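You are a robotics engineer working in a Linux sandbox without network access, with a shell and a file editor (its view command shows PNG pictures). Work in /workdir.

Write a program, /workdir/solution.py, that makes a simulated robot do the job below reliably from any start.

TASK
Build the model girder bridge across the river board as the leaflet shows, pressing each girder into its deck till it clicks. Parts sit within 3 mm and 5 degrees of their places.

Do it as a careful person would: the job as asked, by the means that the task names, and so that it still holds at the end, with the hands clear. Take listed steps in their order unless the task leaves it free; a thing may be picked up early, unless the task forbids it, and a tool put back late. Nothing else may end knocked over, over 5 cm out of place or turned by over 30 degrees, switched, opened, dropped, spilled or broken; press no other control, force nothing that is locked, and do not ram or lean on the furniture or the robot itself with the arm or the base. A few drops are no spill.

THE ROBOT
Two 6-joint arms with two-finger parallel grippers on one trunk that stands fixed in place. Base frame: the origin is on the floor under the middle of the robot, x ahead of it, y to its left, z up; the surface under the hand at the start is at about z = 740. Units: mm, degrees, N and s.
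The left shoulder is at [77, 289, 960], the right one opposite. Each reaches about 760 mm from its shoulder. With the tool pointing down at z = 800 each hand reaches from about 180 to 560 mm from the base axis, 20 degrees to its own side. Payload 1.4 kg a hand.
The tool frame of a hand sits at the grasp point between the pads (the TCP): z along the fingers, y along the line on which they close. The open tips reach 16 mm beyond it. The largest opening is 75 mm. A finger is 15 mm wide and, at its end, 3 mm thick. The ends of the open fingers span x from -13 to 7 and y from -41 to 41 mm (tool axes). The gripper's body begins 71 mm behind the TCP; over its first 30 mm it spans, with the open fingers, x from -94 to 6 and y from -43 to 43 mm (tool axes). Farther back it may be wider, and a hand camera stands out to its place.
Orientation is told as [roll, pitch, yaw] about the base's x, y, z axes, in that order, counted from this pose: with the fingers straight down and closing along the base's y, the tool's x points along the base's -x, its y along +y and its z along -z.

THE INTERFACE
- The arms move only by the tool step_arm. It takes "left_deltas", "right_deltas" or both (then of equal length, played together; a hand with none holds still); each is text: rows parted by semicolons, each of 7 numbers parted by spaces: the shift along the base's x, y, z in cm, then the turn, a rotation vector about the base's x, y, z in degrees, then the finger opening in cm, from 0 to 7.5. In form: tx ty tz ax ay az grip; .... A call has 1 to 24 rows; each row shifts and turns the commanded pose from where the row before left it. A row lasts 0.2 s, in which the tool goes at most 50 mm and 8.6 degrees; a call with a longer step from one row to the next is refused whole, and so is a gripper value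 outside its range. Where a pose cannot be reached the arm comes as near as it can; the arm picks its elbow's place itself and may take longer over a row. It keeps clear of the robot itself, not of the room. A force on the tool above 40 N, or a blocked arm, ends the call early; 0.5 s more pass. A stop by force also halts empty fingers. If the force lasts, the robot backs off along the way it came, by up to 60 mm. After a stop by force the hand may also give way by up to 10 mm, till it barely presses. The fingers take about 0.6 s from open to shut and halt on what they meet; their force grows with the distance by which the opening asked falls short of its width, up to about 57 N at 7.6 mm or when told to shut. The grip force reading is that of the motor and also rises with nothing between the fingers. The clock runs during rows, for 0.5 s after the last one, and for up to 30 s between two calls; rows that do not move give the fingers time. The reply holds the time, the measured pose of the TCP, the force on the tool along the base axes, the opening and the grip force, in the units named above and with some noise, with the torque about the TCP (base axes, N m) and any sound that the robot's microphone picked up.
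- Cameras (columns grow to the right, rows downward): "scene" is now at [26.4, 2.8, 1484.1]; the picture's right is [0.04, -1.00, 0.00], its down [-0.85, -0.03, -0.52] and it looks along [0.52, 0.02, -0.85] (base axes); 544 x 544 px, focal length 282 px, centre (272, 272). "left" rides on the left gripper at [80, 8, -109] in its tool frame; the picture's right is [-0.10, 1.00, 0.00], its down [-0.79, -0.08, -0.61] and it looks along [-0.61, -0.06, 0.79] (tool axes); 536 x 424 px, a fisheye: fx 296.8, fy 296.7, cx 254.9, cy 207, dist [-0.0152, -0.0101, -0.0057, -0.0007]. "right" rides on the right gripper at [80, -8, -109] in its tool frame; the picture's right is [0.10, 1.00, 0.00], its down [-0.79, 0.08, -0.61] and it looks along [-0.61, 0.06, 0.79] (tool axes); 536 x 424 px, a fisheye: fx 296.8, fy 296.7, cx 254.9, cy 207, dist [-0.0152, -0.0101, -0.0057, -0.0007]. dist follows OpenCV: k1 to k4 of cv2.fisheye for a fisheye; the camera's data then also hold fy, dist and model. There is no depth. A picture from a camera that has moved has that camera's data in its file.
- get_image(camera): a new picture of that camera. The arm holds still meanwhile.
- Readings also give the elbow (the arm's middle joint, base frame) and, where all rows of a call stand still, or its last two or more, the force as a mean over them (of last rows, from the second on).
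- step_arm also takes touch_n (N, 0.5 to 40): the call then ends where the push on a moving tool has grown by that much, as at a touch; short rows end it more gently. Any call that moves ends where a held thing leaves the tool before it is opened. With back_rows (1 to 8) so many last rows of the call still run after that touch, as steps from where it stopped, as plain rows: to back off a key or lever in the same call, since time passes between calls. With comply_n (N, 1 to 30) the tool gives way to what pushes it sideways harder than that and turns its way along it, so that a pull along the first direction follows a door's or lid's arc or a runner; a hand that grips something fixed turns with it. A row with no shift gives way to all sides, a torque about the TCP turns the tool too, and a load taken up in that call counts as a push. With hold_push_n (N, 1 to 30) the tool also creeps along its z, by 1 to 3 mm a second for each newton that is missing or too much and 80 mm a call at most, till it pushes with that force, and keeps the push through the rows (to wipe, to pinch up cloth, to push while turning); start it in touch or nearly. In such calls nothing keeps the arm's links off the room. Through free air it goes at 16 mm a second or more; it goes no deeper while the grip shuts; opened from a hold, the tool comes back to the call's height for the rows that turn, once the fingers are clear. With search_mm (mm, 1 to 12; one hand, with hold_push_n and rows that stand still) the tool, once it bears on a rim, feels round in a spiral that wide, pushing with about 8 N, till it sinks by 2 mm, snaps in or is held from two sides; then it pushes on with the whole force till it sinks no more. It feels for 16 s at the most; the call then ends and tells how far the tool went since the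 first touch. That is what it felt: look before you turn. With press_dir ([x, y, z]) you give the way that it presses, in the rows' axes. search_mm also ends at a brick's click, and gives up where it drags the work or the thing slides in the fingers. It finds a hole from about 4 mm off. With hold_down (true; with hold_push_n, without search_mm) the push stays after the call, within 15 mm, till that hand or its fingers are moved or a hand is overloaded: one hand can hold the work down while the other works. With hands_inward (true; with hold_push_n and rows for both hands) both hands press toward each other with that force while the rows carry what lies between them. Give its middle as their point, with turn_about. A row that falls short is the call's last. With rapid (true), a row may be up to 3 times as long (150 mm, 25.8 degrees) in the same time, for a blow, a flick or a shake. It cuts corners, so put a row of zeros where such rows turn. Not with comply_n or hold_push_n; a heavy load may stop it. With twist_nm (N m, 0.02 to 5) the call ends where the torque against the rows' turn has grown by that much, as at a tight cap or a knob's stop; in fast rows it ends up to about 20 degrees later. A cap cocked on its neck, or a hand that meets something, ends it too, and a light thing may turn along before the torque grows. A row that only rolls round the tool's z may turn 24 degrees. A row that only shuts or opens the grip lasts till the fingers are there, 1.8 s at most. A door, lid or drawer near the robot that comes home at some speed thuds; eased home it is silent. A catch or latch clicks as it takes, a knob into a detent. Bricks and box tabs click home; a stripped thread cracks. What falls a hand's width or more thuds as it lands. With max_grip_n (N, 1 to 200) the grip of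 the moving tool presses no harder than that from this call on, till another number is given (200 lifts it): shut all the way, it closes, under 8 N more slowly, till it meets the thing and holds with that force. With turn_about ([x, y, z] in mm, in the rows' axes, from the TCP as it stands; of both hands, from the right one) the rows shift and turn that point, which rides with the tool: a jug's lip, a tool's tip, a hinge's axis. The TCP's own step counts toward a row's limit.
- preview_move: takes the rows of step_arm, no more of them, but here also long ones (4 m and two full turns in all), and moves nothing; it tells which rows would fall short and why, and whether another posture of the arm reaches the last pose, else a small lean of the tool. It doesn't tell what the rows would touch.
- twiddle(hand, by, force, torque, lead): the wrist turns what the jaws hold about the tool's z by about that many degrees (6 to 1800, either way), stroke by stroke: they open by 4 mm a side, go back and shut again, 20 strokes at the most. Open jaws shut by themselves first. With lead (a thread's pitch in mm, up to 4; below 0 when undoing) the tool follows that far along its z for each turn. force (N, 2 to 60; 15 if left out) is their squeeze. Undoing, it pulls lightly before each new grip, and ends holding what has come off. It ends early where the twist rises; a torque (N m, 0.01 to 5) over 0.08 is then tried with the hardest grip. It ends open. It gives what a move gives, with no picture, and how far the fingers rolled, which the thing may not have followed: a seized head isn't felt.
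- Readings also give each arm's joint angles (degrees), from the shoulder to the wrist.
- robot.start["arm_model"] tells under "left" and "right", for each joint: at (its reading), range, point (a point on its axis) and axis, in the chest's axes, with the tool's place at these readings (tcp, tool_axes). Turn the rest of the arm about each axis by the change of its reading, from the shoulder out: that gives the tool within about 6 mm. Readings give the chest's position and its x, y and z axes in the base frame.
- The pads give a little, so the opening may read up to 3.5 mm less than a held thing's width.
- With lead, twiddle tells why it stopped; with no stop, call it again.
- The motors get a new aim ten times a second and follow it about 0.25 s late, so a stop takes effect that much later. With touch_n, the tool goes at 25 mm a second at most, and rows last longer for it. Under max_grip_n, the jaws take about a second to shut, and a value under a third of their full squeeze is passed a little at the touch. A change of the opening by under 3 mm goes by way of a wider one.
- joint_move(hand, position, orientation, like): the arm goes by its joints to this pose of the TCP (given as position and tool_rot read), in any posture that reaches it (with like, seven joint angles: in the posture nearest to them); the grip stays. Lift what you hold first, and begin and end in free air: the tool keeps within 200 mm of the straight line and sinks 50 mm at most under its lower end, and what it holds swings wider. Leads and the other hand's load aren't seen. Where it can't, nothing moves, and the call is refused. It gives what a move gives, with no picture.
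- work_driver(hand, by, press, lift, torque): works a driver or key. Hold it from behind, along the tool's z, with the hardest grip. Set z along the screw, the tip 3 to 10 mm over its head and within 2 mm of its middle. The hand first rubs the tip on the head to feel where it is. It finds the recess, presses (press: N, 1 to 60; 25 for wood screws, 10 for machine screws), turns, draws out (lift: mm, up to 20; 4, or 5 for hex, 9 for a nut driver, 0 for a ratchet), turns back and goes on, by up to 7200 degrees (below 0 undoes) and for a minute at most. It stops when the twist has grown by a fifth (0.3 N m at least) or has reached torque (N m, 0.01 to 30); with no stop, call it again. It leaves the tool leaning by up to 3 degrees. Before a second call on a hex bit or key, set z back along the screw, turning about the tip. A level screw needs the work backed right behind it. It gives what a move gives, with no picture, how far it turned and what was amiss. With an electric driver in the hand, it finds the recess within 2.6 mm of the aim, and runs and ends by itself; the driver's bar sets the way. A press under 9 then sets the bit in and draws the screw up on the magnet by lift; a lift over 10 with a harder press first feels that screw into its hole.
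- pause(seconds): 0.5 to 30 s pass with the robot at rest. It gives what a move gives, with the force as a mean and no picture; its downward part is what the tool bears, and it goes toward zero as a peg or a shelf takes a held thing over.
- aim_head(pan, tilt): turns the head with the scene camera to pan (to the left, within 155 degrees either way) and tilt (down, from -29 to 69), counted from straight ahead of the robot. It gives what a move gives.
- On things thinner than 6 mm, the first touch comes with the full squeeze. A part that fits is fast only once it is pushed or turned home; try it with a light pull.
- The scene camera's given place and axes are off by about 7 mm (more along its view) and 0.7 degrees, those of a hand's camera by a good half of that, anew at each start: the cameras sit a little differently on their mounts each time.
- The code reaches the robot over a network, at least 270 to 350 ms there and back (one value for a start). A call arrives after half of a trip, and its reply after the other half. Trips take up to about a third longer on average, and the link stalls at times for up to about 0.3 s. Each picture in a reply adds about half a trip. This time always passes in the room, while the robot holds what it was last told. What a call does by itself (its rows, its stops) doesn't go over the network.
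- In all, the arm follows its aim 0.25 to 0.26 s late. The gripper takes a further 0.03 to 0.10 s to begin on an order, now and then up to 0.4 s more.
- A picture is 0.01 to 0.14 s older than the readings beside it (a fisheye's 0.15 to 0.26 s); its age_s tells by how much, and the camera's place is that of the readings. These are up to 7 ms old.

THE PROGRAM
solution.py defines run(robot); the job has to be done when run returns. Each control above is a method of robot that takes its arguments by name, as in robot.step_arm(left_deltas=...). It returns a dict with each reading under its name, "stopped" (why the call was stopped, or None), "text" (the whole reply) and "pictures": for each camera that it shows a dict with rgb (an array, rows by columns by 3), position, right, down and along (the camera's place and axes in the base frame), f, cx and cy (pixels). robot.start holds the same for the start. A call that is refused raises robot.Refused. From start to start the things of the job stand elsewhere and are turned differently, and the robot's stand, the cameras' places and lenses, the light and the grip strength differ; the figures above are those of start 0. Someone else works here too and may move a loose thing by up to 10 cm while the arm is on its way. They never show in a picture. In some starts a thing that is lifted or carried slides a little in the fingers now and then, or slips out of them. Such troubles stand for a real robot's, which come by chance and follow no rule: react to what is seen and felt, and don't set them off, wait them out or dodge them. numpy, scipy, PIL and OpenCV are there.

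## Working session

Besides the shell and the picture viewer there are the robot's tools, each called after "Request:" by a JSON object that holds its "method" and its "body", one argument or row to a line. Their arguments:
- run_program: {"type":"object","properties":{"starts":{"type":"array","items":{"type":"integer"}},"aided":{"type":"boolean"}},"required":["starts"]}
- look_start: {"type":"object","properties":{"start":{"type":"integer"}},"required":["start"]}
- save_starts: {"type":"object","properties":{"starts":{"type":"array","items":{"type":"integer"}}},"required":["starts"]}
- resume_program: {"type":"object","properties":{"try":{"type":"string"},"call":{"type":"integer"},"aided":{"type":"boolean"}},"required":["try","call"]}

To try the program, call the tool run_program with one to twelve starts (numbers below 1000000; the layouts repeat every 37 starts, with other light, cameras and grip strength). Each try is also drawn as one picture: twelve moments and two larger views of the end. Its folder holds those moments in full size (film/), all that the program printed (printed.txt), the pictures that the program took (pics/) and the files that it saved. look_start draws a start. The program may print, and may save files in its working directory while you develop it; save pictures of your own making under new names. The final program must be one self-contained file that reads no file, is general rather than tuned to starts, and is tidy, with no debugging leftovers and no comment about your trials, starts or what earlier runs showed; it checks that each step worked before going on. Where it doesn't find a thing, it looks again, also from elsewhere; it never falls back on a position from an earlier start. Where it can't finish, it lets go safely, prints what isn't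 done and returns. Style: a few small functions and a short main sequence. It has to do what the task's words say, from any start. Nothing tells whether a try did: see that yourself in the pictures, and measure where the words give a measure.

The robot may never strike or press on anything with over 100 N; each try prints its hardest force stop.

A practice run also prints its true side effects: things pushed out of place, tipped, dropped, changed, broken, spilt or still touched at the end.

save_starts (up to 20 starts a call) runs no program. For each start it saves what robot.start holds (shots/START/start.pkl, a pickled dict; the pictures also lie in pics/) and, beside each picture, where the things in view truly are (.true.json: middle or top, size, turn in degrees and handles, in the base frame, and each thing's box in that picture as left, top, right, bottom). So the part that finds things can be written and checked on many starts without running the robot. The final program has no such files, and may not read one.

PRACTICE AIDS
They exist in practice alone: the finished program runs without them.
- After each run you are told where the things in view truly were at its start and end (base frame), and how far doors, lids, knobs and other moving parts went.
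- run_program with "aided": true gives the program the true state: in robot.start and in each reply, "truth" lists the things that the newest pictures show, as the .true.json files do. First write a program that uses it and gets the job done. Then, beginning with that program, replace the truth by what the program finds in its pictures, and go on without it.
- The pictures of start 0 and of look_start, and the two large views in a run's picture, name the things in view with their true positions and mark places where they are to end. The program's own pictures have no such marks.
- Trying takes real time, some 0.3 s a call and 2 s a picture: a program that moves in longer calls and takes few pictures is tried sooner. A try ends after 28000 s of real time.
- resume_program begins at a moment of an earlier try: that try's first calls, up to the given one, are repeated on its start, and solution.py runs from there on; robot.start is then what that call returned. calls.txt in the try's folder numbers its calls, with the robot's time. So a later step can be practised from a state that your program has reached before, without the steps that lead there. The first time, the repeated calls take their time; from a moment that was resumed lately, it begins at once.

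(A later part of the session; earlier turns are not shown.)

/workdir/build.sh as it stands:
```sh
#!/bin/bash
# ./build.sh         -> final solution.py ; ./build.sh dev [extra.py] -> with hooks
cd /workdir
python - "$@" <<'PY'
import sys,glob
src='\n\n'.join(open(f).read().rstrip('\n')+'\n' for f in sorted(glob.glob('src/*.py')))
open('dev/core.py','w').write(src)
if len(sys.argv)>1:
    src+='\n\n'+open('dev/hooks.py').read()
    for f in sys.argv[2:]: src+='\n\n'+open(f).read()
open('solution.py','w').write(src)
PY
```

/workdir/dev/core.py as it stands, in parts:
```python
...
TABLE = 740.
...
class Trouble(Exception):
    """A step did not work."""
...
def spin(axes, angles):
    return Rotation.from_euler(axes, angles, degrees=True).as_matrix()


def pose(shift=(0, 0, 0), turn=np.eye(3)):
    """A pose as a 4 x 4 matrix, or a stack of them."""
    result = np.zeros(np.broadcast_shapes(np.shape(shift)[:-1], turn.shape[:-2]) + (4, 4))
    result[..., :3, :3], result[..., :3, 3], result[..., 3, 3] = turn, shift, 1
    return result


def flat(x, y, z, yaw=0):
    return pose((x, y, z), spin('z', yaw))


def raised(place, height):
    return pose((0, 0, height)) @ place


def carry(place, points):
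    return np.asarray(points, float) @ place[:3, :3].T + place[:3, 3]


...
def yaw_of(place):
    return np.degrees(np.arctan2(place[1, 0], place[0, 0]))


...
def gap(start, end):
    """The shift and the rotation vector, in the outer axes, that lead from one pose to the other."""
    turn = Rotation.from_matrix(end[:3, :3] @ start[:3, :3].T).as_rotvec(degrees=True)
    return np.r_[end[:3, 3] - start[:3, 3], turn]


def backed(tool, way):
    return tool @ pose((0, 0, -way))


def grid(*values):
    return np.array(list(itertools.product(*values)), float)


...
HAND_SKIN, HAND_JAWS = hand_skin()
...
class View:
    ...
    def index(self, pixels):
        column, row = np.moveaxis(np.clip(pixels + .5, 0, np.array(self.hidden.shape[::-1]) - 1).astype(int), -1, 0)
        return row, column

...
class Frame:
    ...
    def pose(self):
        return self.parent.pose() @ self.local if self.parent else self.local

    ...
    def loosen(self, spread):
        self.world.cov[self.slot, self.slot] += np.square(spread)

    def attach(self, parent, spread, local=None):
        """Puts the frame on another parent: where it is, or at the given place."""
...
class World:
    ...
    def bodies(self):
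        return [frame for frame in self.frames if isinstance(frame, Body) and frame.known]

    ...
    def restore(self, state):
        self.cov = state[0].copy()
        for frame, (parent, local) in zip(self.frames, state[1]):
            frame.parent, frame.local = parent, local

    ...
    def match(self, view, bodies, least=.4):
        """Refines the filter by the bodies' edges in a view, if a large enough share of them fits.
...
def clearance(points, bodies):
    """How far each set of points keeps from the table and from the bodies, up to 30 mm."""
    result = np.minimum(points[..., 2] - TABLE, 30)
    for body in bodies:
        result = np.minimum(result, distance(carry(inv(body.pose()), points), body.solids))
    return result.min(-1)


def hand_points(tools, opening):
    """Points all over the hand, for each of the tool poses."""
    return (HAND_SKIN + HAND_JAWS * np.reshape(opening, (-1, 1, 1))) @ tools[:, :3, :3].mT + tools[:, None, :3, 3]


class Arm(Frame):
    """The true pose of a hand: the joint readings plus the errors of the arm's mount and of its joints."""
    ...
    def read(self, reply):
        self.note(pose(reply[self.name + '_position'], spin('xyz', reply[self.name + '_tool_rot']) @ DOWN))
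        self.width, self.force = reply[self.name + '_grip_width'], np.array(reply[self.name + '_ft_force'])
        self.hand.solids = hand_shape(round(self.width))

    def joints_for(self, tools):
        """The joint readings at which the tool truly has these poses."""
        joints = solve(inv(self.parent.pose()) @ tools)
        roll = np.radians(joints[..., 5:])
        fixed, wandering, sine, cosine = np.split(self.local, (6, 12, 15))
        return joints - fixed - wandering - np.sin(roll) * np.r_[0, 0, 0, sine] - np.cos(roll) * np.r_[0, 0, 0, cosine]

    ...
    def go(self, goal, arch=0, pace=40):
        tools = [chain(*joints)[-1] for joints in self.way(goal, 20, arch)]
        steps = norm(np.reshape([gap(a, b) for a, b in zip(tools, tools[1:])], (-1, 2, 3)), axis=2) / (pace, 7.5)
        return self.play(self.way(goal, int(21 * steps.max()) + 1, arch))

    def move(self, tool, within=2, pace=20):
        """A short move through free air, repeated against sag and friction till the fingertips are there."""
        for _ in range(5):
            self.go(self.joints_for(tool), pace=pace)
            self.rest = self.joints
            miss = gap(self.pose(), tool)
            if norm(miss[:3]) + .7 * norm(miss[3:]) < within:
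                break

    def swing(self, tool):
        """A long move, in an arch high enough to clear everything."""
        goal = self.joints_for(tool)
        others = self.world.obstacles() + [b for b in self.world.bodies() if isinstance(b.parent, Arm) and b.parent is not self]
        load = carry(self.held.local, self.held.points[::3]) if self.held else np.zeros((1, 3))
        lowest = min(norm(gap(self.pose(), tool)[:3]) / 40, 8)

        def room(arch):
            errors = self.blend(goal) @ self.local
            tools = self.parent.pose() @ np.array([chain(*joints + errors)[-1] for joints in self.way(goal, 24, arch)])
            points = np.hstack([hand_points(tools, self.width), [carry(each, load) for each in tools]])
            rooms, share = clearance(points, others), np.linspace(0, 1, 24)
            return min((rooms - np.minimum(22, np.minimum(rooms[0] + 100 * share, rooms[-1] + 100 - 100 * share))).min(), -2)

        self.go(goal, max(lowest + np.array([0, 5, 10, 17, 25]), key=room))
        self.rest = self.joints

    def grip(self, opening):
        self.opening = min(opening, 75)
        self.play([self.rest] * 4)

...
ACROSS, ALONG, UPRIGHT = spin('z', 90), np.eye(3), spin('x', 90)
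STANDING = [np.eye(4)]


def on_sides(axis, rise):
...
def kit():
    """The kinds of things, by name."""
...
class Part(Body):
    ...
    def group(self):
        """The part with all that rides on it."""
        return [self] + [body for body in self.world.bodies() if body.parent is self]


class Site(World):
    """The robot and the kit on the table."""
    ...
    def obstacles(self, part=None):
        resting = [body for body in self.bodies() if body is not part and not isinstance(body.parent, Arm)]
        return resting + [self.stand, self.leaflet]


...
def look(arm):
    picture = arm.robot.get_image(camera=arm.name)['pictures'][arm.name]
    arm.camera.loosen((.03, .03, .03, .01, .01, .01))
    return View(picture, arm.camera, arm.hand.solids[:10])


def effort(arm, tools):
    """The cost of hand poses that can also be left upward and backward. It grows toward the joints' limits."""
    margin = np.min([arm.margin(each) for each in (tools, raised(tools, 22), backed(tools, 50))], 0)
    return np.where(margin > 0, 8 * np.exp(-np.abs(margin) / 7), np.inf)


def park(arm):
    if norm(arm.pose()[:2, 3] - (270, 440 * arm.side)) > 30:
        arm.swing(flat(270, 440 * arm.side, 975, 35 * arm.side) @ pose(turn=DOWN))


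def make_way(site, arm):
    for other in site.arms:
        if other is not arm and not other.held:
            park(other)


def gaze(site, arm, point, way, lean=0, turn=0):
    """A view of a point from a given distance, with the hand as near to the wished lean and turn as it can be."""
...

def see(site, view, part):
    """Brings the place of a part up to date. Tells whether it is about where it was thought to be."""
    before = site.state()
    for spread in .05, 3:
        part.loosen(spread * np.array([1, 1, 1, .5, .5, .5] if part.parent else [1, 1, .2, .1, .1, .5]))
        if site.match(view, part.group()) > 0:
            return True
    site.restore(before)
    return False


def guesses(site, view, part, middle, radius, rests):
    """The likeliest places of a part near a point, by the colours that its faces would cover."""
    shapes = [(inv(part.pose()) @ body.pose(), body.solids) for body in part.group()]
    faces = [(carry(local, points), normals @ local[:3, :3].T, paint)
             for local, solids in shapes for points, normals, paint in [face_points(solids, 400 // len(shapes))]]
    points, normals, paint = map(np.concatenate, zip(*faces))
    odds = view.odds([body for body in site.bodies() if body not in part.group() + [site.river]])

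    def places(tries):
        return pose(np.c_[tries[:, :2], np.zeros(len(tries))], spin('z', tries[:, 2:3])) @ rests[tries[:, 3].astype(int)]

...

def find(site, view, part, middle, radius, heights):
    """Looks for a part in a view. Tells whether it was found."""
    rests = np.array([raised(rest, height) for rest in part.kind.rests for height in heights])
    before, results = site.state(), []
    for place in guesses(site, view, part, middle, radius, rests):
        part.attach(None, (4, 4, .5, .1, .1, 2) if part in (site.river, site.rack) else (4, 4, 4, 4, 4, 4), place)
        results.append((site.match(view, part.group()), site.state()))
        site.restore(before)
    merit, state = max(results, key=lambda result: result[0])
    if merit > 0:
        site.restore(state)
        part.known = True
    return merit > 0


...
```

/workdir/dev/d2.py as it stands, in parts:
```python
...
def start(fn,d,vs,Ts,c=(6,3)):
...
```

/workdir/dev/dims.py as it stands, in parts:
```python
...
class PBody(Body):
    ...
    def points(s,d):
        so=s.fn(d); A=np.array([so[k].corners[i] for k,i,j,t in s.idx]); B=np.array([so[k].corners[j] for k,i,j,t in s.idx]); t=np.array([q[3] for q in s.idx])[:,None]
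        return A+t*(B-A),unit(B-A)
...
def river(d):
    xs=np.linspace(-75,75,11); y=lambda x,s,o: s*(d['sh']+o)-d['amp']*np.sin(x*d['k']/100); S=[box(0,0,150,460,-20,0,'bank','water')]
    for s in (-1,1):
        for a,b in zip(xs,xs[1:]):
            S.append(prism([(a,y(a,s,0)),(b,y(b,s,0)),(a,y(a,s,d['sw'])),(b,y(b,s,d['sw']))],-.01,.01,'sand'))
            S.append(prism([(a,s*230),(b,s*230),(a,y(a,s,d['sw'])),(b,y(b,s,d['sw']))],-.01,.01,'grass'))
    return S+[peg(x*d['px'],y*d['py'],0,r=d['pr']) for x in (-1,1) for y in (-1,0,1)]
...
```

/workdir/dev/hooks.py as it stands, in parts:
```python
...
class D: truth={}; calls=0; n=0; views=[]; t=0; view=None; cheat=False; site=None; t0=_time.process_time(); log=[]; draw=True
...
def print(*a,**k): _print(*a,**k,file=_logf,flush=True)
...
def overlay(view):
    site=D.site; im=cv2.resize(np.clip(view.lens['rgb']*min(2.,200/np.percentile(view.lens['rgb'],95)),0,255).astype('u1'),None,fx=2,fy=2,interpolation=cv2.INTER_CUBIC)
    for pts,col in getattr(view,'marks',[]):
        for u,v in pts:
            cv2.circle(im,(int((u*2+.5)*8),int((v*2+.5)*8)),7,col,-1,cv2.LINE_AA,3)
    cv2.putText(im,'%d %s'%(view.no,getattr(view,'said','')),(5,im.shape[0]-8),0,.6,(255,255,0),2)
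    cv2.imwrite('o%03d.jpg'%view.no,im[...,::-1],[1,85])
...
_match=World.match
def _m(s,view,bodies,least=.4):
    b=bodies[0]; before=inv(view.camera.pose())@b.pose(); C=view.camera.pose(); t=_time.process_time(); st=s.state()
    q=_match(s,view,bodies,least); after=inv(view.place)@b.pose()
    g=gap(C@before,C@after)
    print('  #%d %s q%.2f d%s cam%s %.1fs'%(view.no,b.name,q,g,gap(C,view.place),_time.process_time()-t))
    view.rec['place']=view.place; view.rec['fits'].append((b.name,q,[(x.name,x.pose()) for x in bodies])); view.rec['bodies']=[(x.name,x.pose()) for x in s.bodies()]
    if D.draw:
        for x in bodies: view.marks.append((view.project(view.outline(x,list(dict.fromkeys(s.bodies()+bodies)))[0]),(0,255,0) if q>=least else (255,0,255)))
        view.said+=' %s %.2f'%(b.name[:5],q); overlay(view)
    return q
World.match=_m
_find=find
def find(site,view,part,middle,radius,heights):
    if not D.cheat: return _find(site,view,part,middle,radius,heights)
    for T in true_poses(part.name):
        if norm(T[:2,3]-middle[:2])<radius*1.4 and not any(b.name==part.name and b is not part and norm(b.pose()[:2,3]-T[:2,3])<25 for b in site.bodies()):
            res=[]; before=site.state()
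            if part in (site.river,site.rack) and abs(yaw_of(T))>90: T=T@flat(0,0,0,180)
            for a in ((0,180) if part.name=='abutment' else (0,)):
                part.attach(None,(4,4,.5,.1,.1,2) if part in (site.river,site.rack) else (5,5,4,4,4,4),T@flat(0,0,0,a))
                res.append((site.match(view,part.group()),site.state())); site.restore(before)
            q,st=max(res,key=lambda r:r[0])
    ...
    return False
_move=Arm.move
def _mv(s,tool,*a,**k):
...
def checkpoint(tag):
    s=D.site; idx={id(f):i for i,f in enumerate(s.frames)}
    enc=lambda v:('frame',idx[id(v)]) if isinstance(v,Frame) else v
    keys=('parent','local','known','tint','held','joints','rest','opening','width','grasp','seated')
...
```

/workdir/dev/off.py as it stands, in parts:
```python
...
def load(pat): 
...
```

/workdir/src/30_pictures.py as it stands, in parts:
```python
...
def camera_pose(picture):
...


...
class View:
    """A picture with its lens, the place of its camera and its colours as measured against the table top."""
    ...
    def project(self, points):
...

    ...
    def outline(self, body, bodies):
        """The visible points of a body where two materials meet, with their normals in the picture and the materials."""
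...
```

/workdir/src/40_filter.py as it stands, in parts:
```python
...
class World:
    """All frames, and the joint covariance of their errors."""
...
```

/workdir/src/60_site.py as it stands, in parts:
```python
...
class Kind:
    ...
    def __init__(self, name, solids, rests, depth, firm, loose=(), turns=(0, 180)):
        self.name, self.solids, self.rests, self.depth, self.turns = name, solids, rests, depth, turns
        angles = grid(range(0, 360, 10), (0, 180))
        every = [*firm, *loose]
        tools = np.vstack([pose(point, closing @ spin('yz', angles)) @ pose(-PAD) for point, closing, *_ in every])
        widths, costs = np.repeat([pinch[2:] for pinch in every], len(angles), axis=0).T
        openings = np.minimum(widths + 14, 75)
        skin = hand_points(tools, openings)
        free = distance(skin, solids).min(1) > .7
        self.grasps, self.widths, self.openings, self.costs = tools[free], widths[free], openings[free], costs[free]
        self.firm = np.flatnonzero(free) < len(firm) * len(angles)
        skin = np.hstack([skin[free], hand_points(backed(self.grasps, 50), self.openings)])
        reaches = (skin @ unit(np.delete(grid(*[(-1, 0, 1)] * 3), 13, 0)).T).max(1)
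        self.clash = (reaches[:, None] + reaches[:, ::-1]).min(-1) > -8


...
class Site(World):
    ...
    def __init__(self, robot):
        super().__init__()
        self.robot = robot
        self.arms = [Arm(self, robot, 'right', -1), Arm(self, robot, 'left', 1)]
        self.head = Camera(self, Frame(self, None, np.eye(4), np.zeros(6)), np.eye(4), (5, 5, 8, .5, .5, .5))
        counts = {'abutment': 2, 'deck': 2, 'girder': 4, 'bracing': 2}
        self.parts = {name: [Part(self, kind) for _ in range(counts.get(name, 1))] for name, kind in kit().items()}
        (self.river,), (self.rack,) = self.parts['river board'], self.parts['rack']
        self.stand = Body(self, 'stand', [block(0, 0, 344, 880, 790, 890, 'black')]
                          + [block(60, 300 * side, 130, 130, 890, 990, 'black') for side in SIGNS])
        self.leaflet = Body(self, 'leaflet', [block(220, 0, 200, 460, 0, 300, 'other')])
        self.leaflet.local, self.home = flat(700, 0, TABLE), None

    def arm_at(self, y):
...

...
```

View /workdir/v/a.png

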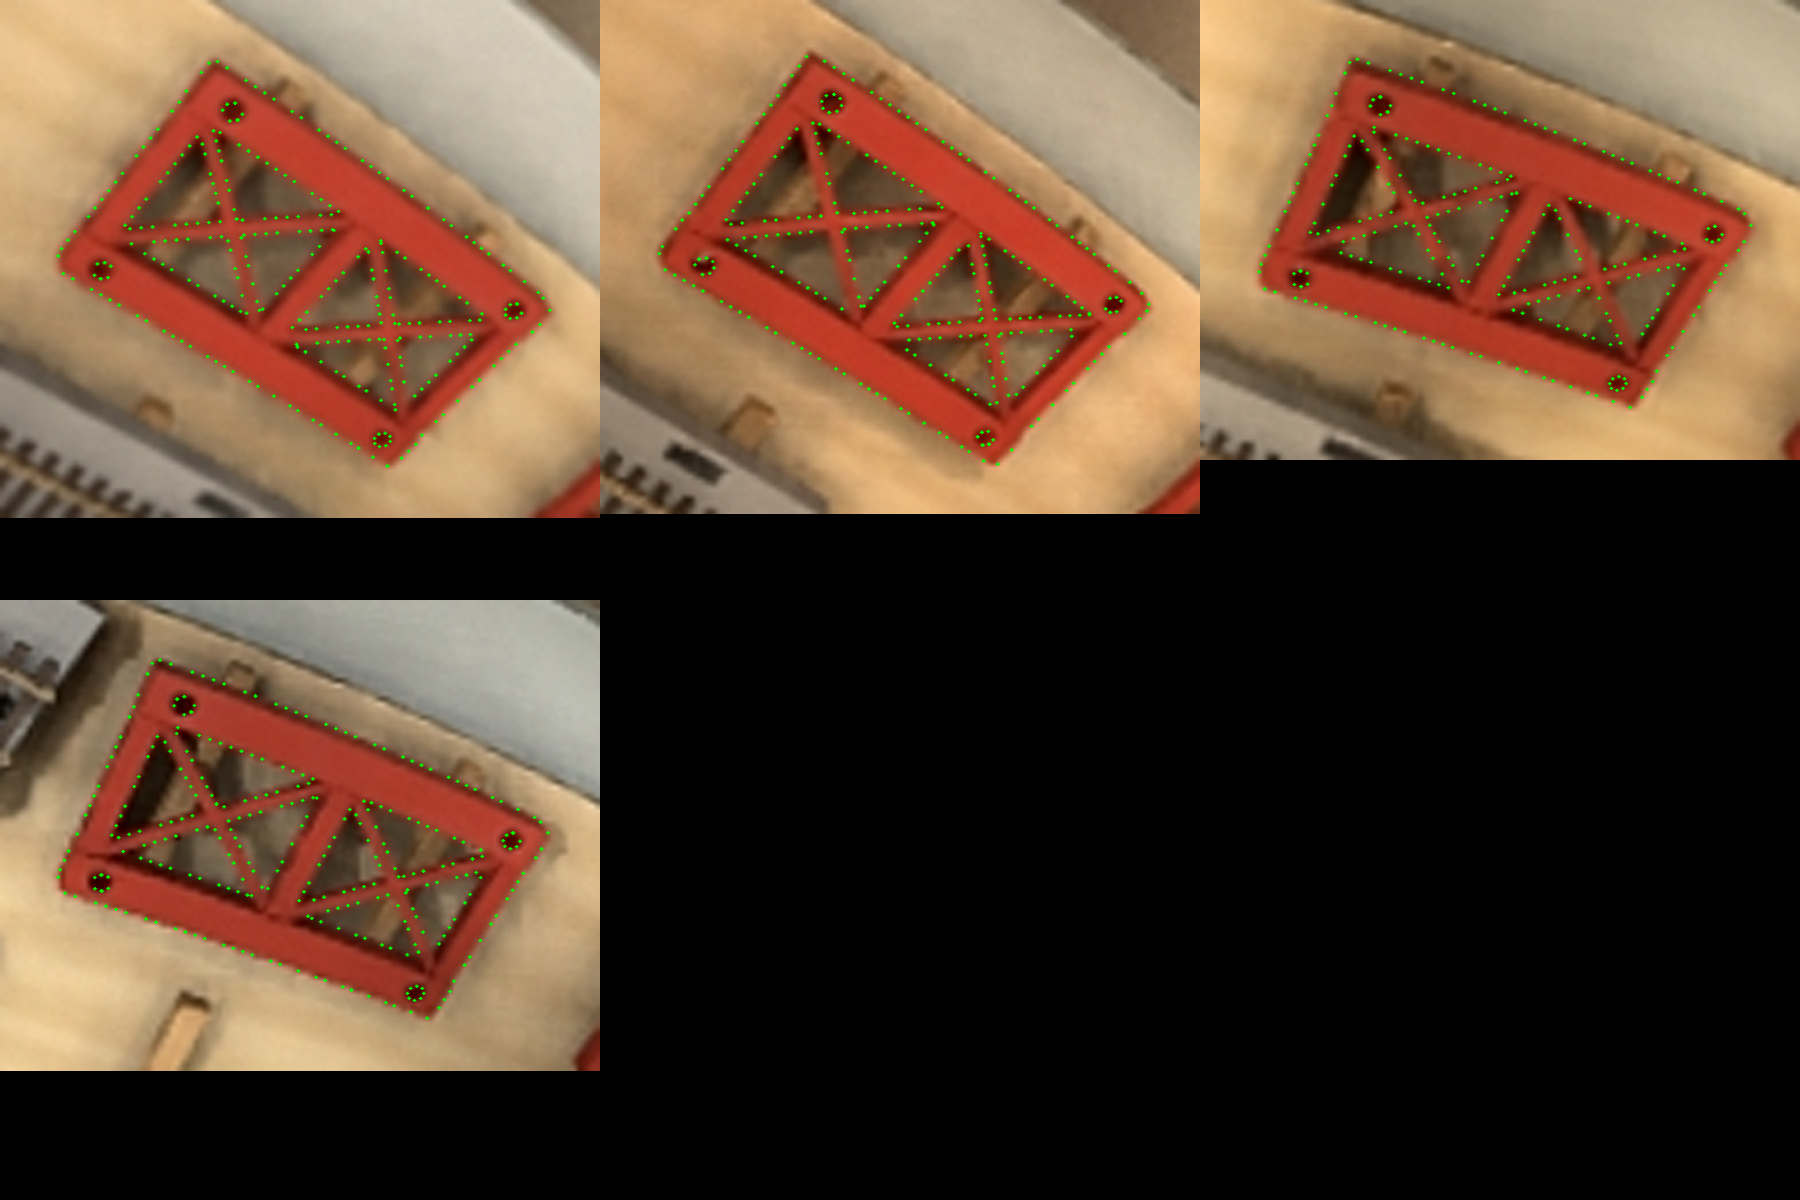

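```bash
cd /workdir/dev; python tf.py '012*' abutment | cut -c1-150
```

```text
start1 30 abutment q 0.58/34 0.30/-13 0.59/31 0.17/-38 0.17/-45 0.20/-36 [ 1.13  1.19  0.14 -0.83  0.84]  1.8s
start1 30 abutment q 0.56/22 0.15/-37 0.13/-42 0.15/-40 0.38/-2 0.16/-26 [ 1.16  0.61  0.08 -0.58  0.76]  1.4s
start1 30 footing q 0.12/-38 0.16/-32 0.38/-2 0.15/-32 0.14/-31 0.12/-28 None  0.6s
start1 30 pier q 0.69/38 0.32/-9 0.17/-22 0.38/-2 0.17/-20 0.21/-21 [ 0.75  0.97 -0.06  0.69  1.34]  1.0s
start1 32 abutment q 0.13/-34 0.32/-5 0.14/-19 0.16/-19 0.14/-33 0.13/-34 None  1.6s
start1 32 footing q 0.70/28 0.23/-21 0.14/-32 0.21/-19 0.19/-18 0.13/-43 [ 1.07  3.05 -0.5   0.9  -2.36]  0.5s
start1 32 pier q 0.14/-28 0.27/-8 0.20/-20 0.34/-4 0.20/-19 0.21/-8 None  0.8s
start13 31 abutment q 0.73/51 0.73/50 0.70/34 0.25/-20 0.38/-3 0.17/-34 [-2.25  0.79 -1.21  0.87  0.12]  1.6s
start13 31 abutment q 0.69/36 0.69/36 0.42/1 0.55/17 0.21/-18 0.30/-11 [-1.46 -0.48 -0.31 -0.01 -0.3 ]  1.6s
start13 31 footing q 0.21/-26 0.20/-20 0.18/-26 0.12/-26 0.18/-28 0.10/-38 None  0.5s
start13 31 pier q 0.19/-18 0.19/-14 0.15/-24 0.15/-19 0.15/-23 0.19/-20 None  1.0s
start13 33 abutment q 0.72/52 0.64/39 0.41/1 0.72/52 0.36/-5 0.35/-7 [-1.79  0.03  1.28 -0.7   0.31]  1.4s
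start13 33 abutment q 0.17/-40 0.33/-8 0.16/-37 0.18/-40 0.22/-31 0.20/-29 None  1.4s
start13 33 footing q 0.71/36 0.70/35 0.18/-31 0.17/-30 0.30/-10 0.24/-21 [-0.16 -0.65  0.73  0.65  0.88]  0.5s
start13 33 pier q 0.74/30 0.30/-9 0.27/-12 0.21/-13 0.26/-12 0.41/0 [-1.5   0.29  2.8   1.06  2.9 ]  0.9s
start17 31 abutment q 0.73/43 0.64/36 0.37/-5 0.44/4 0.28/-21 0.33/-7 [-2.08  1.41 -1.04  0.69 -1.16]  1.6s
start17 31 abutment q 0.22/-29 0.17/-36 0.13/-45 0.13/-44 0.08/-29 0.11/-41 None  1.3s
start17 31 footing q 0.64/31 0.75/31 0.27/-14 0.15/-34 0.22/-21 0.17/-31 [-0.74 -0.39 -2.57 -0.08  0.92]  0.5s
start17 31 pier q 0.24/-9 0.37/-1 0.70/16 0.18/-20 0.70/16 0.16/-12 [-4.49  0.37  3.1  -1.24  1.42]  0.9s
start17 33 abutment q 0.38/-1 0.70/26 0.22/-24 0.23/-23 0.35/-4 0.43/2 [-3.09  1.43  3.37  1.33  0.41]  1.5s
start17 33 abutment q 0.23/-24 0.14/-32 0.16/-34 0.12/-32 0.18/-24 0.18/-21 None  1.3s
start17 33 footing q 0.47/7 0.29/-12 0.24/-16 0.26/-15 0.20/-16 0.18/-26 [168.02 230.44  -3.07  49.19   2.56] BAD 0.6s
start17 33 pier q 0.16/-16 0.17/-23 0.16/-16 0.19/-11 0.23/-20 0.22/-8 None  0.9s
start24 31 abutment q 0.70/48 0.26/-22 0.36/-6 0.42/3 0.22/-22 0.21/-29 [ 1.62  0.5  -1.45  0.24  0.82]  1.7s
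start24 31 abutment q 0.13/-19 0.16/-12 0.09/-49 0.09/-52 0.12/-45 0.09/-25 None  1.4s
start24 31 footing q 0.70/32 0.28/-17 0.19/-30 0.13/-40 0.36/-5 0.17/-29 [1.83 1.11 1.51 0.21 0.47]  0.5s
start24 31 pier q 0.74/39 0.17/-27 0.16/-22 0.12/-32 0.19/-20 0.36/-4 [ 1.7   0.65 -0.55  0.06  1.14]  0.9s
start24 33 abutment q 0.31/-9 0.60/24 0.39/-1 0.48/6 0.33/-10 0.20/-23 [5.17 0.57 1.7  0.15 0.53]  1.8s
start24 33 abutment q 0.34/-5 0.35/-4 0.18/-31 0.14/-35 0.18/-21 0.36/-5 None  1.6s
start24 33 footing q 0.63/40 0.28/-20 0.16/-30 0.16/-35 0.17/-27 0.12/-42 [2.09 0.42 2.31 0.97 1.31]  0.6s
start24 33 pier q 0.17/-25 0.11/-25 0.11/-25 0.16/-18 0.14/-17 0.16/-18 None  0.8s
start27 32 abutment q 0.34/-9 0.28/-19 0.43/2 0.36/-3 0.18/-36 0.24/-19 [-264.38 -114.19    5.74  -28.3     1.2 ] BAD 1.6s
start27 32 abutment q 0.23/-14 0.21/-17 0.13/-32 0.29/-10 0.37/-4 0.18/-28 None  1.7s
start27 32 footing q 0.37/-2 0.42/1 0.19/-30 0.17/-34 0.18/-33 0.20/-23 [-63.95  98.79  -3.75  89.95   3.66] BAD 0.6s
start27 32 pier q 0.42/2 0.32/-9 0.37/-4 0.37/-3 0.62/17 0.37/-2 [ 58.1  -91.18   0.49 -88.13   5.86] BAD 1.0s
start27 34 abutment q 0.66/50 0.26/-21 0.39/-1 0.21/-28 0.20/-29 0.25/-15 [-3.44  2.18  1.43  0.54  0.35]  1.6s
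start27 34 abutment q 0.58/28 0.19/-27 0.26/-24 0.24/-24 0.58/28 0.24/-21 [-3.45  0.11  0.44  0.33  2.4 ]  1.4s
start27 34 footing q 0.74/51 0.45/7 0.40/0 0.15/-41 0.16/-36 0.10/-42 [-3.4  -0.77  0.08  0.47  1.25]  0.6s
start27 34 pier q 0.22/-17 0.22/-14 0.22/-15 0.17/-17 0.14/-16 0.16/-17 None  0.9s
start3 31 abutment q 0.21/-22 0.20/-24 0.19/-33 0.28/-14 0.16/-26 0.14/-20 None  1.6s
start3 31 footing q 0.61/29 0.21/-25 0.23/-19 0.17/-32 0.11/-30 0.09/-26 [-1.55 -0.2  -2.21  0.99  1.24]  0.5s
start3 31 pier q 0.44/3 0.46/6 0.13/-19 0.08/-30 0.10/-22 0.13/-20 [-0.34 -2.92 -2.85 -7.15 -7.21]  0.9s
start3 33 abutment q 0.32/-7 0.21/-14 0.19/-16 0.20/-15 0.26/-17 0.25/-11 None  1.5s
start3 33 footing q 0.19/-24 0.10/-43 0.15/-32 0.17/-26 0.23/-9 0.21/-13 None  0.5s
start3 33 pier q 0.28/-9 0.27/-6 0.29/-7 0.20/-12 0.25/-11 0.29/-7 None  0.9s
start30 31 abutment q 0.18/-31 0.58/19 0.25/-8 0.25/-22 0.26/-24 0.21/-27 [-3.56  0.27  1.81 -0.61  0.7 ]  1.4s
start30 31 abutment q 0.22/-24 0.19/-20 0.20/-21 0.17/-36 0.19/-31 0.20/-28 None  1.2s
start30 31 footing q 0.46/7 0.19/-24 0.17/-26 0.25/-17 0.28/-17 0.14/-29 [-103.25  109.9    -6.62  -38.35    7.76] BAD 0.5s
start30 31 pier q 0.27/-8 0.42/1 0.38/-1 0.18/-11 0.42/0 0.31/-5 [-156.36  -68.75   -2.63  -42.14    2.07] BAD 0.9s
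start30 33 abutment q 0.67/39 0.65/24 0.75/24 0.34/-8 0.19/-29 0.57/22 [-4.12  1.4   2.74  0.18  0.3 ]  1.4s
start30 33 abutment q 0.70/29 0.39/-1 0.33/-5 0.34/-10 0.19/-41 0.38/-1 [-1.61  1.06  1.84  0.74  1.34]  1.5s
start30 33 footing q 0.58/25 0.56/23 0.23/-24 0.18/-30 0.59/25 0.29/-16 [ 2.82 -1.31 -2.47  0.89  1.43]  0.5s
start30 33 pier q 0.41/0 0.18/-15 0.23/-7 0.16/-12 0.12/-25 0.55/9 [209.62 -95.4   -9.75 -42.95  96.53] BAD 0.9s
start9 32 abutment q 0.29/-9 0.25/-12 0.62/21 0.21/-12 0.20/-15 0.21/-17 [ 2.99 -0.18 -2.75 -0.23  0.96]  1.5s
start9 32 abutment q 0.19/-25 0.45/2 0.10/-49 0.28/-18 0.07/-42 0.29/-7 [-220.28  -12.9    -4.68   86.34    3.31] BAD 1.7s
start9 32 footing q 0.72/46 0.13/-37 0.20/-29 0.19/-30 0.16/-34 0.25/-22 [ 0.49  1.11 -1.02  0.4  -1.3 ]  0.6s
start9 32 pier q 0.66/29 0.35/-4 0.34/-7 0.18/-25 0.21/-19 0.14/-27 [ 1.12  0.37 -0.64  1.37  2.27]  0.9s
start9 34 abutment q 0.50/10 0.70/42 0.34/-6 0.25/-18 0.26/-16 0.48/9 [0.18 2.83 2.26 0.05 0.36]  1.5s
start9 34 abutment q 0.52/18 0.51/17 0.32/-11 0.13/-48 0.19/-28 0.53/20 [ 5.8  -3.01 -5.    2.6   5.72]  1.4s
start9 34 footing q 0.12/-23 0.19/-11 0.19/-15 0.15/-19 0.11/-18 0.10/-20 None  0.6s
start9 34 pier q 0.17/-13 0.23/-19 0.16/-13 0.20/-9 0.10/-21 0.10/-21 None  1.0s
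```

```bash
cd /workdir; python - <<'E'
s=open('src/65_seeing.py').read()
a=s.index("def see("); b=s.index("def guesses(")
s=s[:a]+s[b:]
a=s.index("def find(")
s=s[:a]+'''def choose(site, view, part, options):
    """Fits a part to a view from each of the options (parent, place, spread, trust) and keeps the best fit, if any."""
    before, best, state = site.state(), 0, site.state()
    for place, spread, trust in options:
        if place is None:
            part.loosen(spread)
        else:
            part.attach(None, spread, place)
        merit = trust * site.match(view, part.group())
        if merit > best and (place is None or clearance(carry(part.pose(), part.points), site.obstacles(part)) > -8):
            best, state = merit, site.state()
        site.restore(before)
    site.restore(state)
    return best > 0


def stays(part):
    spread = np.array([1, 1, 1, .7, .7, .7] if part.parent else [1, 1, .2, .1, .1, .5])
    return [(None, .1 * spread, 1), (None, 3 * spread, .85)]


def see(site, view, part):
    """Brings the place of a part up to date. Tells whether it is about where it was thought to be."""
    return choose(site, view, part, stays(part))


def find(site, view, part, middle, radius, heights):
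    """Looks for a part all over a region of a view. Tells whether it was found."""
    rests = np.array([raised(rest, height) for rest in part.kind.rests for height in heights])
    spread = (4, 4, .5, .1, .1, 2) if part in (site.river, site.rack) else [4] * 6
    options = [(place, spread, .7) for place in guesses(site, view, part, middle, radius, rests)]
    part.known = choose(site, view, part, options + stays(part) * part.known)
    return part.known
'''
s=s.replace("(parent, place, spread, trust)","(place, spread, trust)")
open('src/65_seeing.py','w').write(s)

s=open('src/60_site.py').read()
s=s.replace("""        resting = [body for body in self.bodies() if body is not part and not isinstance(body.parent, Arm)]
""","""        resting = [body for body in self.bodies()
                   if not isinstance(body.parent, Arm) and not (part and part in (body, body.parent))]
""")
open('src/60_site.py','w').write(s)

s=open('src/50_arms.py').read()
a=s.index("    def move("); b=s.index("    def swing(")
s=s[:a]+'''    def reach(self, tool):
        """A short move that allows for the lag that the arm now has behind its command."""
        return self.go(self.joints_for(tool) + self.rest - self.joints, pace=20)

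    def relax(self):
        """Takes the command back to where the arm is, so that it presses no more."""
        self.go(self.joints, pace=20)

    def move(self, tool, within=2):
        """A short move through free air, repeated against sag and friction till the fingertips are there."""
        for _ in range(5):
            self.reach(tool)
            self.rest = self.joints
            miss = gap(self.pose(), tool)
            if norm(miss[:3]) + .7 * norm(miss[3:]) < within:
                break

'''+s[b:]
open('src/50_arms.py','w').write(s)
E
cat > src/70_plan.py <<'E'
# ---------------------------------------------------------------- planning

def hold_costs(site, part, places, crowded=True):
    """The cost of holding a part, for each arm, each of the places and each grasp."""
    kind, tools = part.kind, places[:, None] @ part.kind.grasps
    costs = np.array([effort(arm, tools) for arm in site.arms])
    if crowded:
        able = costs.min(0) < np.inf
        openings = np.broadcast_to(kind.openings, able.shape)[able]
        room = np.array([clearance(hand_points(backed(tools[able], way), openings), site.obstacles(part)) for way in (0, 25, 50)])
        costs[:, able] += np.where(room > 0, 6 * np.exp(-np.abs(room) / 4), np.inf).max(0)
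    else:
        sides = np.array([arm.side for arm in site.arms])[:, None, None]
        costs += np.maximum(90 - sides * backed(tools, 170)[..., 1, 3], 0) / 8
    return costs


class Route:
    """The best ways to bring a part to a seat: straight, by a rest on the water, or from hand to hand in the air.

    For each arm and grasp, `options` has the cost of the remaining way by each place, and `onward` the least of them.
    """

    def __init__(self, site, part, seats):
        kind = part.kind
        self.seats = np.array([seat @ flat(0, 0, 0, turn) for seat in seats for turn in kind.turns])
        self.rests = np.array([flat(-20, y, 20, yaw) for y, yaw in grid((-90, 90), range(0, 360, 30))])
        turns = grid((0, -45, 45, -90, 90), range(0, 360, 30), (380, 460))
        self.meetings = pose(np.outer(turns[:, 2], (1, 0, 0)) + (0, 0, 1000), spin('xz', turns[:, :2]))
        seat = hold_costs(site, part, site.river.pose() @ self.seats) + np.where(kind.firm, 0, np.inf)
        rest = hold_costs(site, part, site.river.pose() @ self.rests) + (0 if kind.name in MASONRY else np.inf)
        meeting = hold_costs(site, part, self.meetings, crowded=False) + np.abs(turns[:, :1]) / 30
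        self.clash = np.where(kind.clash, np.inf, 0)
        self.onward = seat.min(1) + kind.costs
        for _ in range(2):
            retake = (rest + self.onward[:, None]).min((0, 2))[:, None]
            takeover = [[(self.clash[:, able] + cost[able]).min(1, initial=np.inf) for cost in costs for able in [cost < np.inf]]
                        for costs in (meeting + self.onward[:, None])[::-1]]
            self.options = np.hstack([seat, rest + retake + 10, meeting + takeover + 12])
            self.onward = self.options.min(1) + kind.costs
E
python - <<'E'
s=open('/workdir/src/60_site.py').read()
s=s.replace("STANDING = [np.eye(4)]\n","STANDING = [np.eye(4)]\nMASONRY = 'abutment', 'footing', 'pier'\n")
open('/workdir/src/60_site.py','w').write(s)
E
./build.sh; cd dev; cat kin.py | head -40; python - <<'E'
from core import *
import time
t=time.time(); K=kit(); print(time.time()-t,len(HAND_SKIN),{k:len(v.grasps) for k,v in K.items()})
E
```

```text
import numpy as np,pickle,json
from scipy.spatial.transform import Rotation as Rot
np.set_printoptions(precision=2,suppress=True,linewidth=170)
def rot(ax,a): return Rot.from_euler(ax,a,degrees=True).as_matrix()
DOWN=np.diag([-1.,1,-1]); TOOL=np.array([[0,0,1],[0,1,0],[-1,0,0.]])
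def fk(side,q):
    s=1 if side=='left' else -1
    R=rot('z',q[0]);p=np.array([60,300*s,960.])+R@[20,0,0]
    R=R@rot('y',q[1]);p=p+R@[0,0,264]
    R=R@rot('y',q[2]);p=p+R@[245,0,60]
    R=R@rot('y',q[3]);p=p+R@[74,0,0]
    R=R@rot('z',q[4])@rot('x',q[5]);p=p+R@[166.3,0,-44]
    return p,R@TOOL
def fromread(side,j):
    s=1 if side=='left' else -1
    return np.array([-s*j[0],j[1],j[3]-90,j[4],s*(j[5]-90),-s*j[6]])
def ik(side,p,R):
    s=1 if side=='left' else -1
    W=R@TOOL.T; w=p-W@[166.3,0,-44]-np.array([60,300*s,960.])
    az=np.degrees(np.arctan2(w[1],w[0]))
    pitch,q5,q6=Rot.from_matrix(rot('z',-az)@W).as_euler('YZX',degrees=True)
    r=np.hypot(w[0],w[1])-20-74*np.cos(np.radians(pitch)); z=w[2]+74*np.sin(np.radians(pitch))
    d=np.hypot(r,z); L=np.hypot(245,60)
    if d>=264+L: return None
    a=np.degrees(np.arccos((264**2+d*d-L*L)/(2*264*d))); b=np.degrees(np.arccos((264**2+L*L-d*d)/(2*264*L)))
    q2=90-np.degrees(np.arctan2(z,r))-a
    q3=90-b+np.degrees(np.arctan2(60,245))
    return np.array([az,q2,q3,pitch-q2-q3,q5,q6])
def margin(side,p,R):
    q=ik(side,p,R)
    if q is None: return -99
    return min(q[2]+76.2-10,85-q[2],88-abs(q[3]),88-abs(q[4]),118-abs(q[5]),q[1]+88,118-q[1])
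def truth(s):
    th={}
    for c in ['scene','left','right']:
        for t in json.load(open(f'/workdir/shots/{s}/pics/000_{c}.true.json'))['things']:
            th[(t['name'],tuple(t['centre']))]=t
    return list(th.values())
if __name__=='__main__':
    from exlib import rpy
0.8894884586334229 370 {'river board': 139, 'rack': 30, 'abutment': 451, 'footing': 584, 'pier': 678, 'deck': 252, 'girder': 496, 'bracing': 216}
```

```bash
cd /workdir/dev; cat > tp.py <<'E'
from core import *
import pickle,json,time,sys
np.set_printoptions(precision=1,suppress=True,linewidth=200)
NAMES={'river board':'river board','rack':'girder board','abutment':'stone abutment','footing':'pointed pier footing','pier':'stone pier','deck':'bridge deck','girder':'lattice girder','bracing':'top bracing'}
def truth(s):
    th={}
    for c in ['scene','left','right']:
        for t in json.load(open(f'/workdir/shots/{s}/pics/000_{c}.true.json'))['things']: th[(t['name'],tuple(t['centre']))]=t
    return list(th.values())
class Fake:
    def __init__(s,n): s.start=pickle.load(open(f'/workdir/shots/{n}/start.pkl','rb'))
import core
KIT=kit(); core.kit=lambda:KIT
def site_of(n):
    site=Site(Fake(n)); th=truth(n)
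    for name,parts in site.parts.items():
        for p,t in zip(parts,[t for t in th if t['name']==NAMES[name]]):
            p.local=flat(*t['centre'][:2],max(t['foot_top_z'][0],740),(t['yaw']+180)%180-90); p.known=True
    site.leaflet.local=pose(site.river.pose()[:3,3]); return site,th
SEATS=[('abutment',flat(0,182.6,20)),('abutment',flat(0,-182.6,20,180)),('footing',flat(0,0,20)),('pier',flat(0,0,40)),('deck',flat(0,92.4,76)),('deck',flat(0,-92.4,76)),
 ('girder',flat(23.6,92.4,78)),('girder',flat(23.6,-92.4,78)),('girder',flat(-23.6,92.4,78)),('girder',flat(-23.6,-92.4,78)),('bracing',flat(0,92.4,151)),('bracing',flat(0,-92.4,151))]
if __name__=='__main__':
  for n in range(37):
    site,th=site_of(n); R=site.river.local.copy(); db=[t for t in th if t['name']=='deck board']
    gapv=(R[0,3]-75-230*abs(np.sin(np.radians(yaw_of(R))))*.9-(db[0]['centre'][0]+80)) if db else -1
    line='%2d river %s yaw %3.0f gap %3.0f |'%(n,R[:2,3].round(),yaw_of(R),gapv)
    for x in (R[0,3],590,570,550):
        if x>R[0,3]: continue
        site.river.local=R.copy(); site.river.local[0,3]=x; out=[]
        for p in sum(site.parts.values(),[]): p.known=p is site.river
        used={k:list(v) for k,v in site.parts.items()}
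        for name,seat in SEATS:
            p=used[name].pop(); seats=np.array([seat@flat(0,0,0,t) for t in p.kind.turns])
            c=hold_costs(site,p,site.river.pose()@seats)+np.where(p.kind.firm,0,np.inf)+p.kind.costs
            out.append(c.min()); p.attach(site.river,0,seat); p.known=True
        out=np.array(out); line+=' %d:%s'%(x,'%.0f'%out.max() if out.max()<99 else 'X'+''.join('aAfpdDgGhHbB'[i] for i in np.flatnonzero(out>99)))
    print(line)
E
time python tp.py
```

```text
 0 river [565.  21.] yaw  -1 gap  21 | 565:3 550:2
 1 river [635.  35.] yaw   6 gap  23 | 635:XdDb 590:XD 570:XD 550:4
 2 river [472. 133.] yaw   3 gap  21 | 472:2
 3 river [579. -77.] yaw  -2 gap  32 | 579:6 570:5 550:3
 4 river [452. -23.] yaw   1 gap  53 | 452:2
 5 river [594. -20.] yaw  -2 gap  47 | 594:6 590:6 570:2 550:2
 6 river [570.  80.] yaw   0 gap  30 | 570:6 570:6 550:6
 7 river [579.  24.] yaw   1 gap  35 | 579:3 570:2 550:2
 8 river [597.  74.] yaw   3 gap  46 | 597:XD 590:XD 570:3 550:2
 9 river [647. -81.] yaw  -3 gap  46 | 647:XdDB 590:7 570:4 550:2
10 river [589.  32.] yaw  -4 gap  28 | 589:6 570:5 550:5
11 river [594.  17.] yaw  -1 gap  -1 | 594:7 590:7 570:3 550:2
12 river [498. 137.] yaw   4 gap  44 | 498:2
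13 river [501. -14.] yaw   0 gap  61 | 501:2
14 river [583. -14.] yaw  -4 gap  23 | 583:5 570:5 550:3
15 river [483.  79.] yaw   4 gap  29 | 483:2
16 river [584. -23.] yaw  -1 gap  40 | 584:3 570:2 550:2
17 river [591. -12.] yaw   0 gap  54 | 591:7 590:7 570:2 550:2
18 river [488. -24.] yaw   0 gap  30 | 488:2
19 river [589. -78.] yaw   0 gap  53 | 589:11 570:6 550:5
20 river [587.  40.] yaw   2 gap  40 | 587:13 570:2 550:2
21 river [638.  34.] yaw  -1 gap  -1 | 638:XdDb 590:6 570:6 550:3
22 river [530.  75.] yaw   1 gap  39 | 530:2
23 river [482. -33.] yaw   1 gap  38 | 482:2
24 river [626.  29.] yaw  -1 gap  32 | 626:XdD 590:7 570:5 550:2
25 river [581.  78.] yaw  -2 gap  34 | 581:Xd 570:6 550:6
26 river [584. 139.] yaw   1 gap  33 | 584:Xdb 570:Xb 550:6
27 river [570. -72.] yaw  -1 gap  -1 | 570:6 570:6 550:3
28 river [570. 130.] yaw   0 gap  30 | 570:7 570:7 550:6
29 river [600.  -6.] yaw   0 gap  60 | 600:XD 590:7 570:3 550:2
30 river [551. -30.] yaw   0 gap  61 | 551:2 550:2
31 river [589.  78.] yaw  -8 gap  20 | 589:Xd 570:6 550:5
32 river [600. -66.] yaw   3 gap  49 | 600:XD 590:XD 570:7 550:6
33 river [564. -19.] yaw  -1 gap  20 | 564:2 550:2
34 river [604.  79.] yaw   3 gap  31 | 604:XDb 590:XD 570:4 550:2
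35 river [594. -20.] yaw  -2 gap  36 | 594:6 590:6 570:2 550:2
36 river [531. 134.] yaw  -1 gap  -1 | 531:6
real	1m34.203s
user	2m14.536s
sys	0m0.340s
```

```bash
cd /workdir; cat > src/80_skills.py <<'E'
# ---------------------------------------------------------------- taking and placing

def check(site, arm, *parts):
    """Takes a picture and brings the places of the parts up to date."""
    view = look(arm)
    for part in parts:
        if not see(site, view, part):
            raise Trouble(f'the {part.name} is not where it was')


def pinch(site, arm, part, grasp):
    """Guides the open hand onto a part by eye, and shuts it."""
    kind = part.kind
    make_way(site, arm)
    arm.opening = kind.openings[grasp]
    arm.swing(backed(part.pose() @ kind.grasps[grasp], 50))
    for way in 22, 0:
        check(site, arm, part)
        arm.move(backed(part.pose() @ kind.grasps[grasp], way))
    check(site, arm, part)
    arm.move(part.pose() @ kind.grasps[grasp])
    arm.grip(0)
    if not max(kind.widths[grasp] - 5, 1) < arm.width < kind.widths[grasp] + 3:
        raise Trouble(f'the fingers missed the {part.name}')


def let_go(arm, opening, way=55):
    """Opens the hand and draws it back."""
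    arm.relax()
    arm.grip(opening)
    arm.held, tool = None, arm.pose()
    arm.move(backed(tool, way / 2), 6)
    arm.move(backed(tool, way), 6)


def pick(site, arm, part, grasp):
    """Takes a part from where it lies, or from the other hand."""
    giver = part.parent
    pinch(site, arm, part, grasp)
    part.attach(arm, 1.5)
    arm.held = part
    if isinstance(giver, Arm):
        let_go(giver, part.kind.openings[part.grasp])
        park(giver)
    else:
        arm.move(raised(arm.pose(), 22), 5)
    part.grasp = grasp
    check(site, arm, part)


def set_down(site, arm, part, place, depth):
    """Lowers a held part onto a place on the river board, guided by eye, and lets go when it is down."""
    def tool(height):
        return site.river.pose() @ raised(place, height) @ inv(part.local)

    make_way(site, arm)
    arm.swing(tool(depth + 22))
    check(site, arm, part, site.river)
    for height in depth + 8, depth + 2, depth + 2, depth + 2:
        arm.move(tool(height), .6)
        check(site, arm, part, site.river)
        miss = gap(inv(site.river.pose()) @ part.pose(), raised(place, height))
        print('   hover', height, miss)
        if height < depth + 3 and norm(miss[:2]) + abs(miss[5]) < 1:
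            break
    for height in depth - 3, 0, -2:
        arm.go(arm.joints_for(tool(height)), pace=4)
        check(site, arm, part, site.river)
        print('   down', height, gap(place, inv(site.river.pose()) @ part.pose()), arm.rest - arm.joints, arm.force)
    part.attach(site.river, 1)
    let_go(arm, part.kind.openings[part.grasp])
    check(site, arm, site.river, part)
    print('   left', gap(place, part.local))


def bring(site, part, seats):
    """Brings a part to one of the seats."""
    route = Route(site, part, seats)
    while not part.seated:
        arm = part.parent
        if not isinstance(arm, Arm):
            take(site, part, hold_costs(site, part, part.pose()[None])[:, 0] + route.onward)
            continue
        options = route.options[site.arms.index(arm), :, part.grasp]
        place = np.vstack([route.seats, route.rests, route.meetings])[options.argmin()]
        print('  route', options.argmin(), options.min())
        if options.argmin() < len(route.seats):
            set_down(site, arm, part, place, part.kind.depth)
            part.attach(site.river, .2, place)
            part.seated = True
        elif options.argmin() < len(route.seats) + len(route.rests):
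            set_down(site, arm, part, place, 0)
            part.attach(None, 1)
        else:
            arm.swing(place @ inv(part.local))
            check(site, arm, part)
            costs = hold_costs(site, part, part.pose()[None], False)[:, 0] + route.onward + route.clash[part.grasp]
            costs[site.arms.index(arm)] = np.inf
            take(site, part, costs)


def take(site, part, costs):
    """Picks a part with the cheapest arm and grasp."""
    if costs.min() == np.inf:
        raise Trouble(f'the {part.name} cannot be reached')
    side, grasp = np.unravel_index(costs.argmin(), costs.shape)
    print('  take', part.name, side, grasp, costs.min(), part.kind.grasps[grasp][:3, 2:].T)
    pick(site, site.arms[side], part, grasp)
E
cat > src/90_job.py <<'E'
# ---------------------------------------------------------------- the job

def get_bearings(site):
    """Measures where each camera sits on its hand, finds the river board, and learns each arm's errors from it."""
    for arm in site.arms:
        site.match(View(site.robot.start['pictures'][arm.name], arm.camera), [arm.hand], .2)
    for arm in site.arms:
        park(arm)
    for pan, tilt in (0, 55), (15, 50), (-15, 60):
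        site.robot.aim_head(pan=pan, tilt=tilt)
        picture = site.robot.get_image(camera='scene')['pictures']['scene']
        site.head.parent.local = camera_pose(picture)
        if find(site, View(picture, site.head), site.river, (550, 0), 200, [TABLE]):
            break
    else:
        raise Trouble('the river board was not found')
    site.leaflet.local = pose(site.river.pose()[:3, 3])
    for arm in site.arms:
        for y, way, lean, turn in (40, 330, 10, 0), (150, 220, 10, -50), (150, 220, 10, 50), (90, 200, 40, 0):
            see(site, gaze(site, arm, carry(site.river.pose(), (0, y * arm.side, 20)), way, lean, turn), site.river)
    site.home = site.river.pose()


def middle_of(part):
    return carry(part.pose(), part.points.mean(0))


def search(site, parts, spots):
    """Looks for parts from above each of the spots in turn, and makes sure of each find by a closer look."""
    for spot in spots:
        if all(part.known for part in parts):
            return
        view = gaze(site, site.arm_at(spot[1]), np.r_[spot, TABLE + 10], 320)
        see(site, view, site.river)
        found = [part for part in parts if not part.known and find(site, view, part, spot, 170, [part.kind.level])]
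        for part in found:
            part.known = False
        for part, middle in [(part, middle_of(part)) for part in found]:
            view = gaze(site, site.arm_at(middle[1]), middle, 150 + np.ptp(part.points[:, 1]) / 2, 15)
            see(site, view, site.river)
            find(site, view, part, middle, 90, [part.kind.level])
    missing = [part.name for part in parts if not part.known]
    if missing:
        raise Trouble(f'not found: {", ".join(missing)}')


def survey(site):
    middle = site.home[:2, 3]
    for x, girder in zip((-75, -25, 25, 75), site.parts['girder']):
        girder.attach(site.rack, (.5, 2, .3, .2, 1.5, .3), flat(x, 0, 7))
        girder.known = True
    search(site, [site.rack], middle + [(-70, -375), (-170, -375), (0, -420)])
    search(site, site.parts['deck'] + site.parts['bracing'], middle + [(-200, -130), (-200, 130), (-230, -300), (-230, 300), (-200, 0)])
    search(site, sum((site.parts[name] for name in MASONRY), []),
           middle + [(-200, 370), (-50, 370), (-130, 480), (-280, 450), (30, 450), (-280, 280), (-130, 300)] * 2)


def run(robot):
    site = Site(robot)
    get_bearings(site)
    survey(site)
E
python - <<'E'
s=open('/workdir/src/60_site.py').read()
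s=s.replace("""        self.name, self.solids, self.rests, self.depth, self.turns = name, solids, rests, depth, turns
""","""        self.name, self.solids, self.rests, self.depth, self.turns = name, solids, rests, depth, turns
        self.level = TABLE + {'deck': 10, 'bracing': 10, 'river board': 0, 'rack': 0}.get(name, 3)
""")
s=s.replace("        (self.river,), (self.rack,) = self.parts['river board'], self.parts['rack']\n","        (self.river,), (self.rack,) = self.parts['river board'], self.parts['rack']\n")
open('/workdir/src/60_site.py','w').write(s)
s=open('/workdir/dev/hooks.py').read()
a=s.index("def _m(s"); b=s.index("_move=Arm.move")
s=s[:a]+'''def _m(s,view,bodies,least=.4):
    q=_match(s,view,bodies,least); D.log.append('%.2f/%d'%(s.support.mean(),q)); return q
World.match=_m
def terr(part):
    P=part.pose(); best=None
    for t in D.truth:
        if t['name']==NAMES[part.name]:
            c=carry(P,np.mean([np.min([s.low for s in part.solids],0),np.max([s.high for s in part.solids],0)],0)); d=c-t['centre']
            if best is None or norm(d)<norm(best[:3]): best=np.r_[d,(yaw_of(P)-t['yaw'])%180-90].round(1)
    return best
_choose=choose
def choose(site,view,b,options):
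    D.log=[]; before=inv(view.camera.pose())@b.pose(); C=view.camera.pose()
    ok=_choose(site,view,b,options); view.place=view.camera.pose(); after=inv(view.place)@b.pose()
    print('  #%d %s %s %s d%s err%s'%(view.no,b.name,'ok' if ok else 'NO',' '.join(D.log),gap(C@before,C@after).round(1),terr(b) if ok else ''))
    bodies=b.group(); view.rec['place']=view.place; view.rec['fits'].append((b.name,ok,[(x.name,x.pose()) for x in bodies])); view.rec['bodies']=[(x.name,x.pose()) for x in dict.fromkeys(site.bodies()+[b]*ok)]
    if D.draw:
        for x in bodies if ok or b.known else []: view.marks.append((view.project(view.outline(x,list(dict.fromkeys(site.bodies()+bodies)))[0]),(0,255,0) if ok else (255,0,255)))
        view.said+=' %s%s'%(b.name[:5],'' if ok else '?'); overlay(view)
    return ok
'''+s[b:]
open('/workdir/dev/hooks.py','w').write(s)
E
cat > dev/t3.py <<'E'
def trial(robot):
    site=Site(robot); get_bearings(site); checkpoint('bearings'); survey(site); checkpoint('survey')
    P=site.parts
    bring(site,P['abutment'][0],[flat(0,182.6,20)]); checkpoint('a0')
    bring(site,P['footing'][0],[flat(0,0,20)]); checkpoint('f')
    bring(site,P['pier'][0],[flat(0,0,40)]); checkpoint('p')
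    bring(site,P['abutment'][1],[flat(0,-182.6,20,180)]); checkpoint('a1')
E
./build.sh dev dev/t3.py
```

```text
(no output)
```

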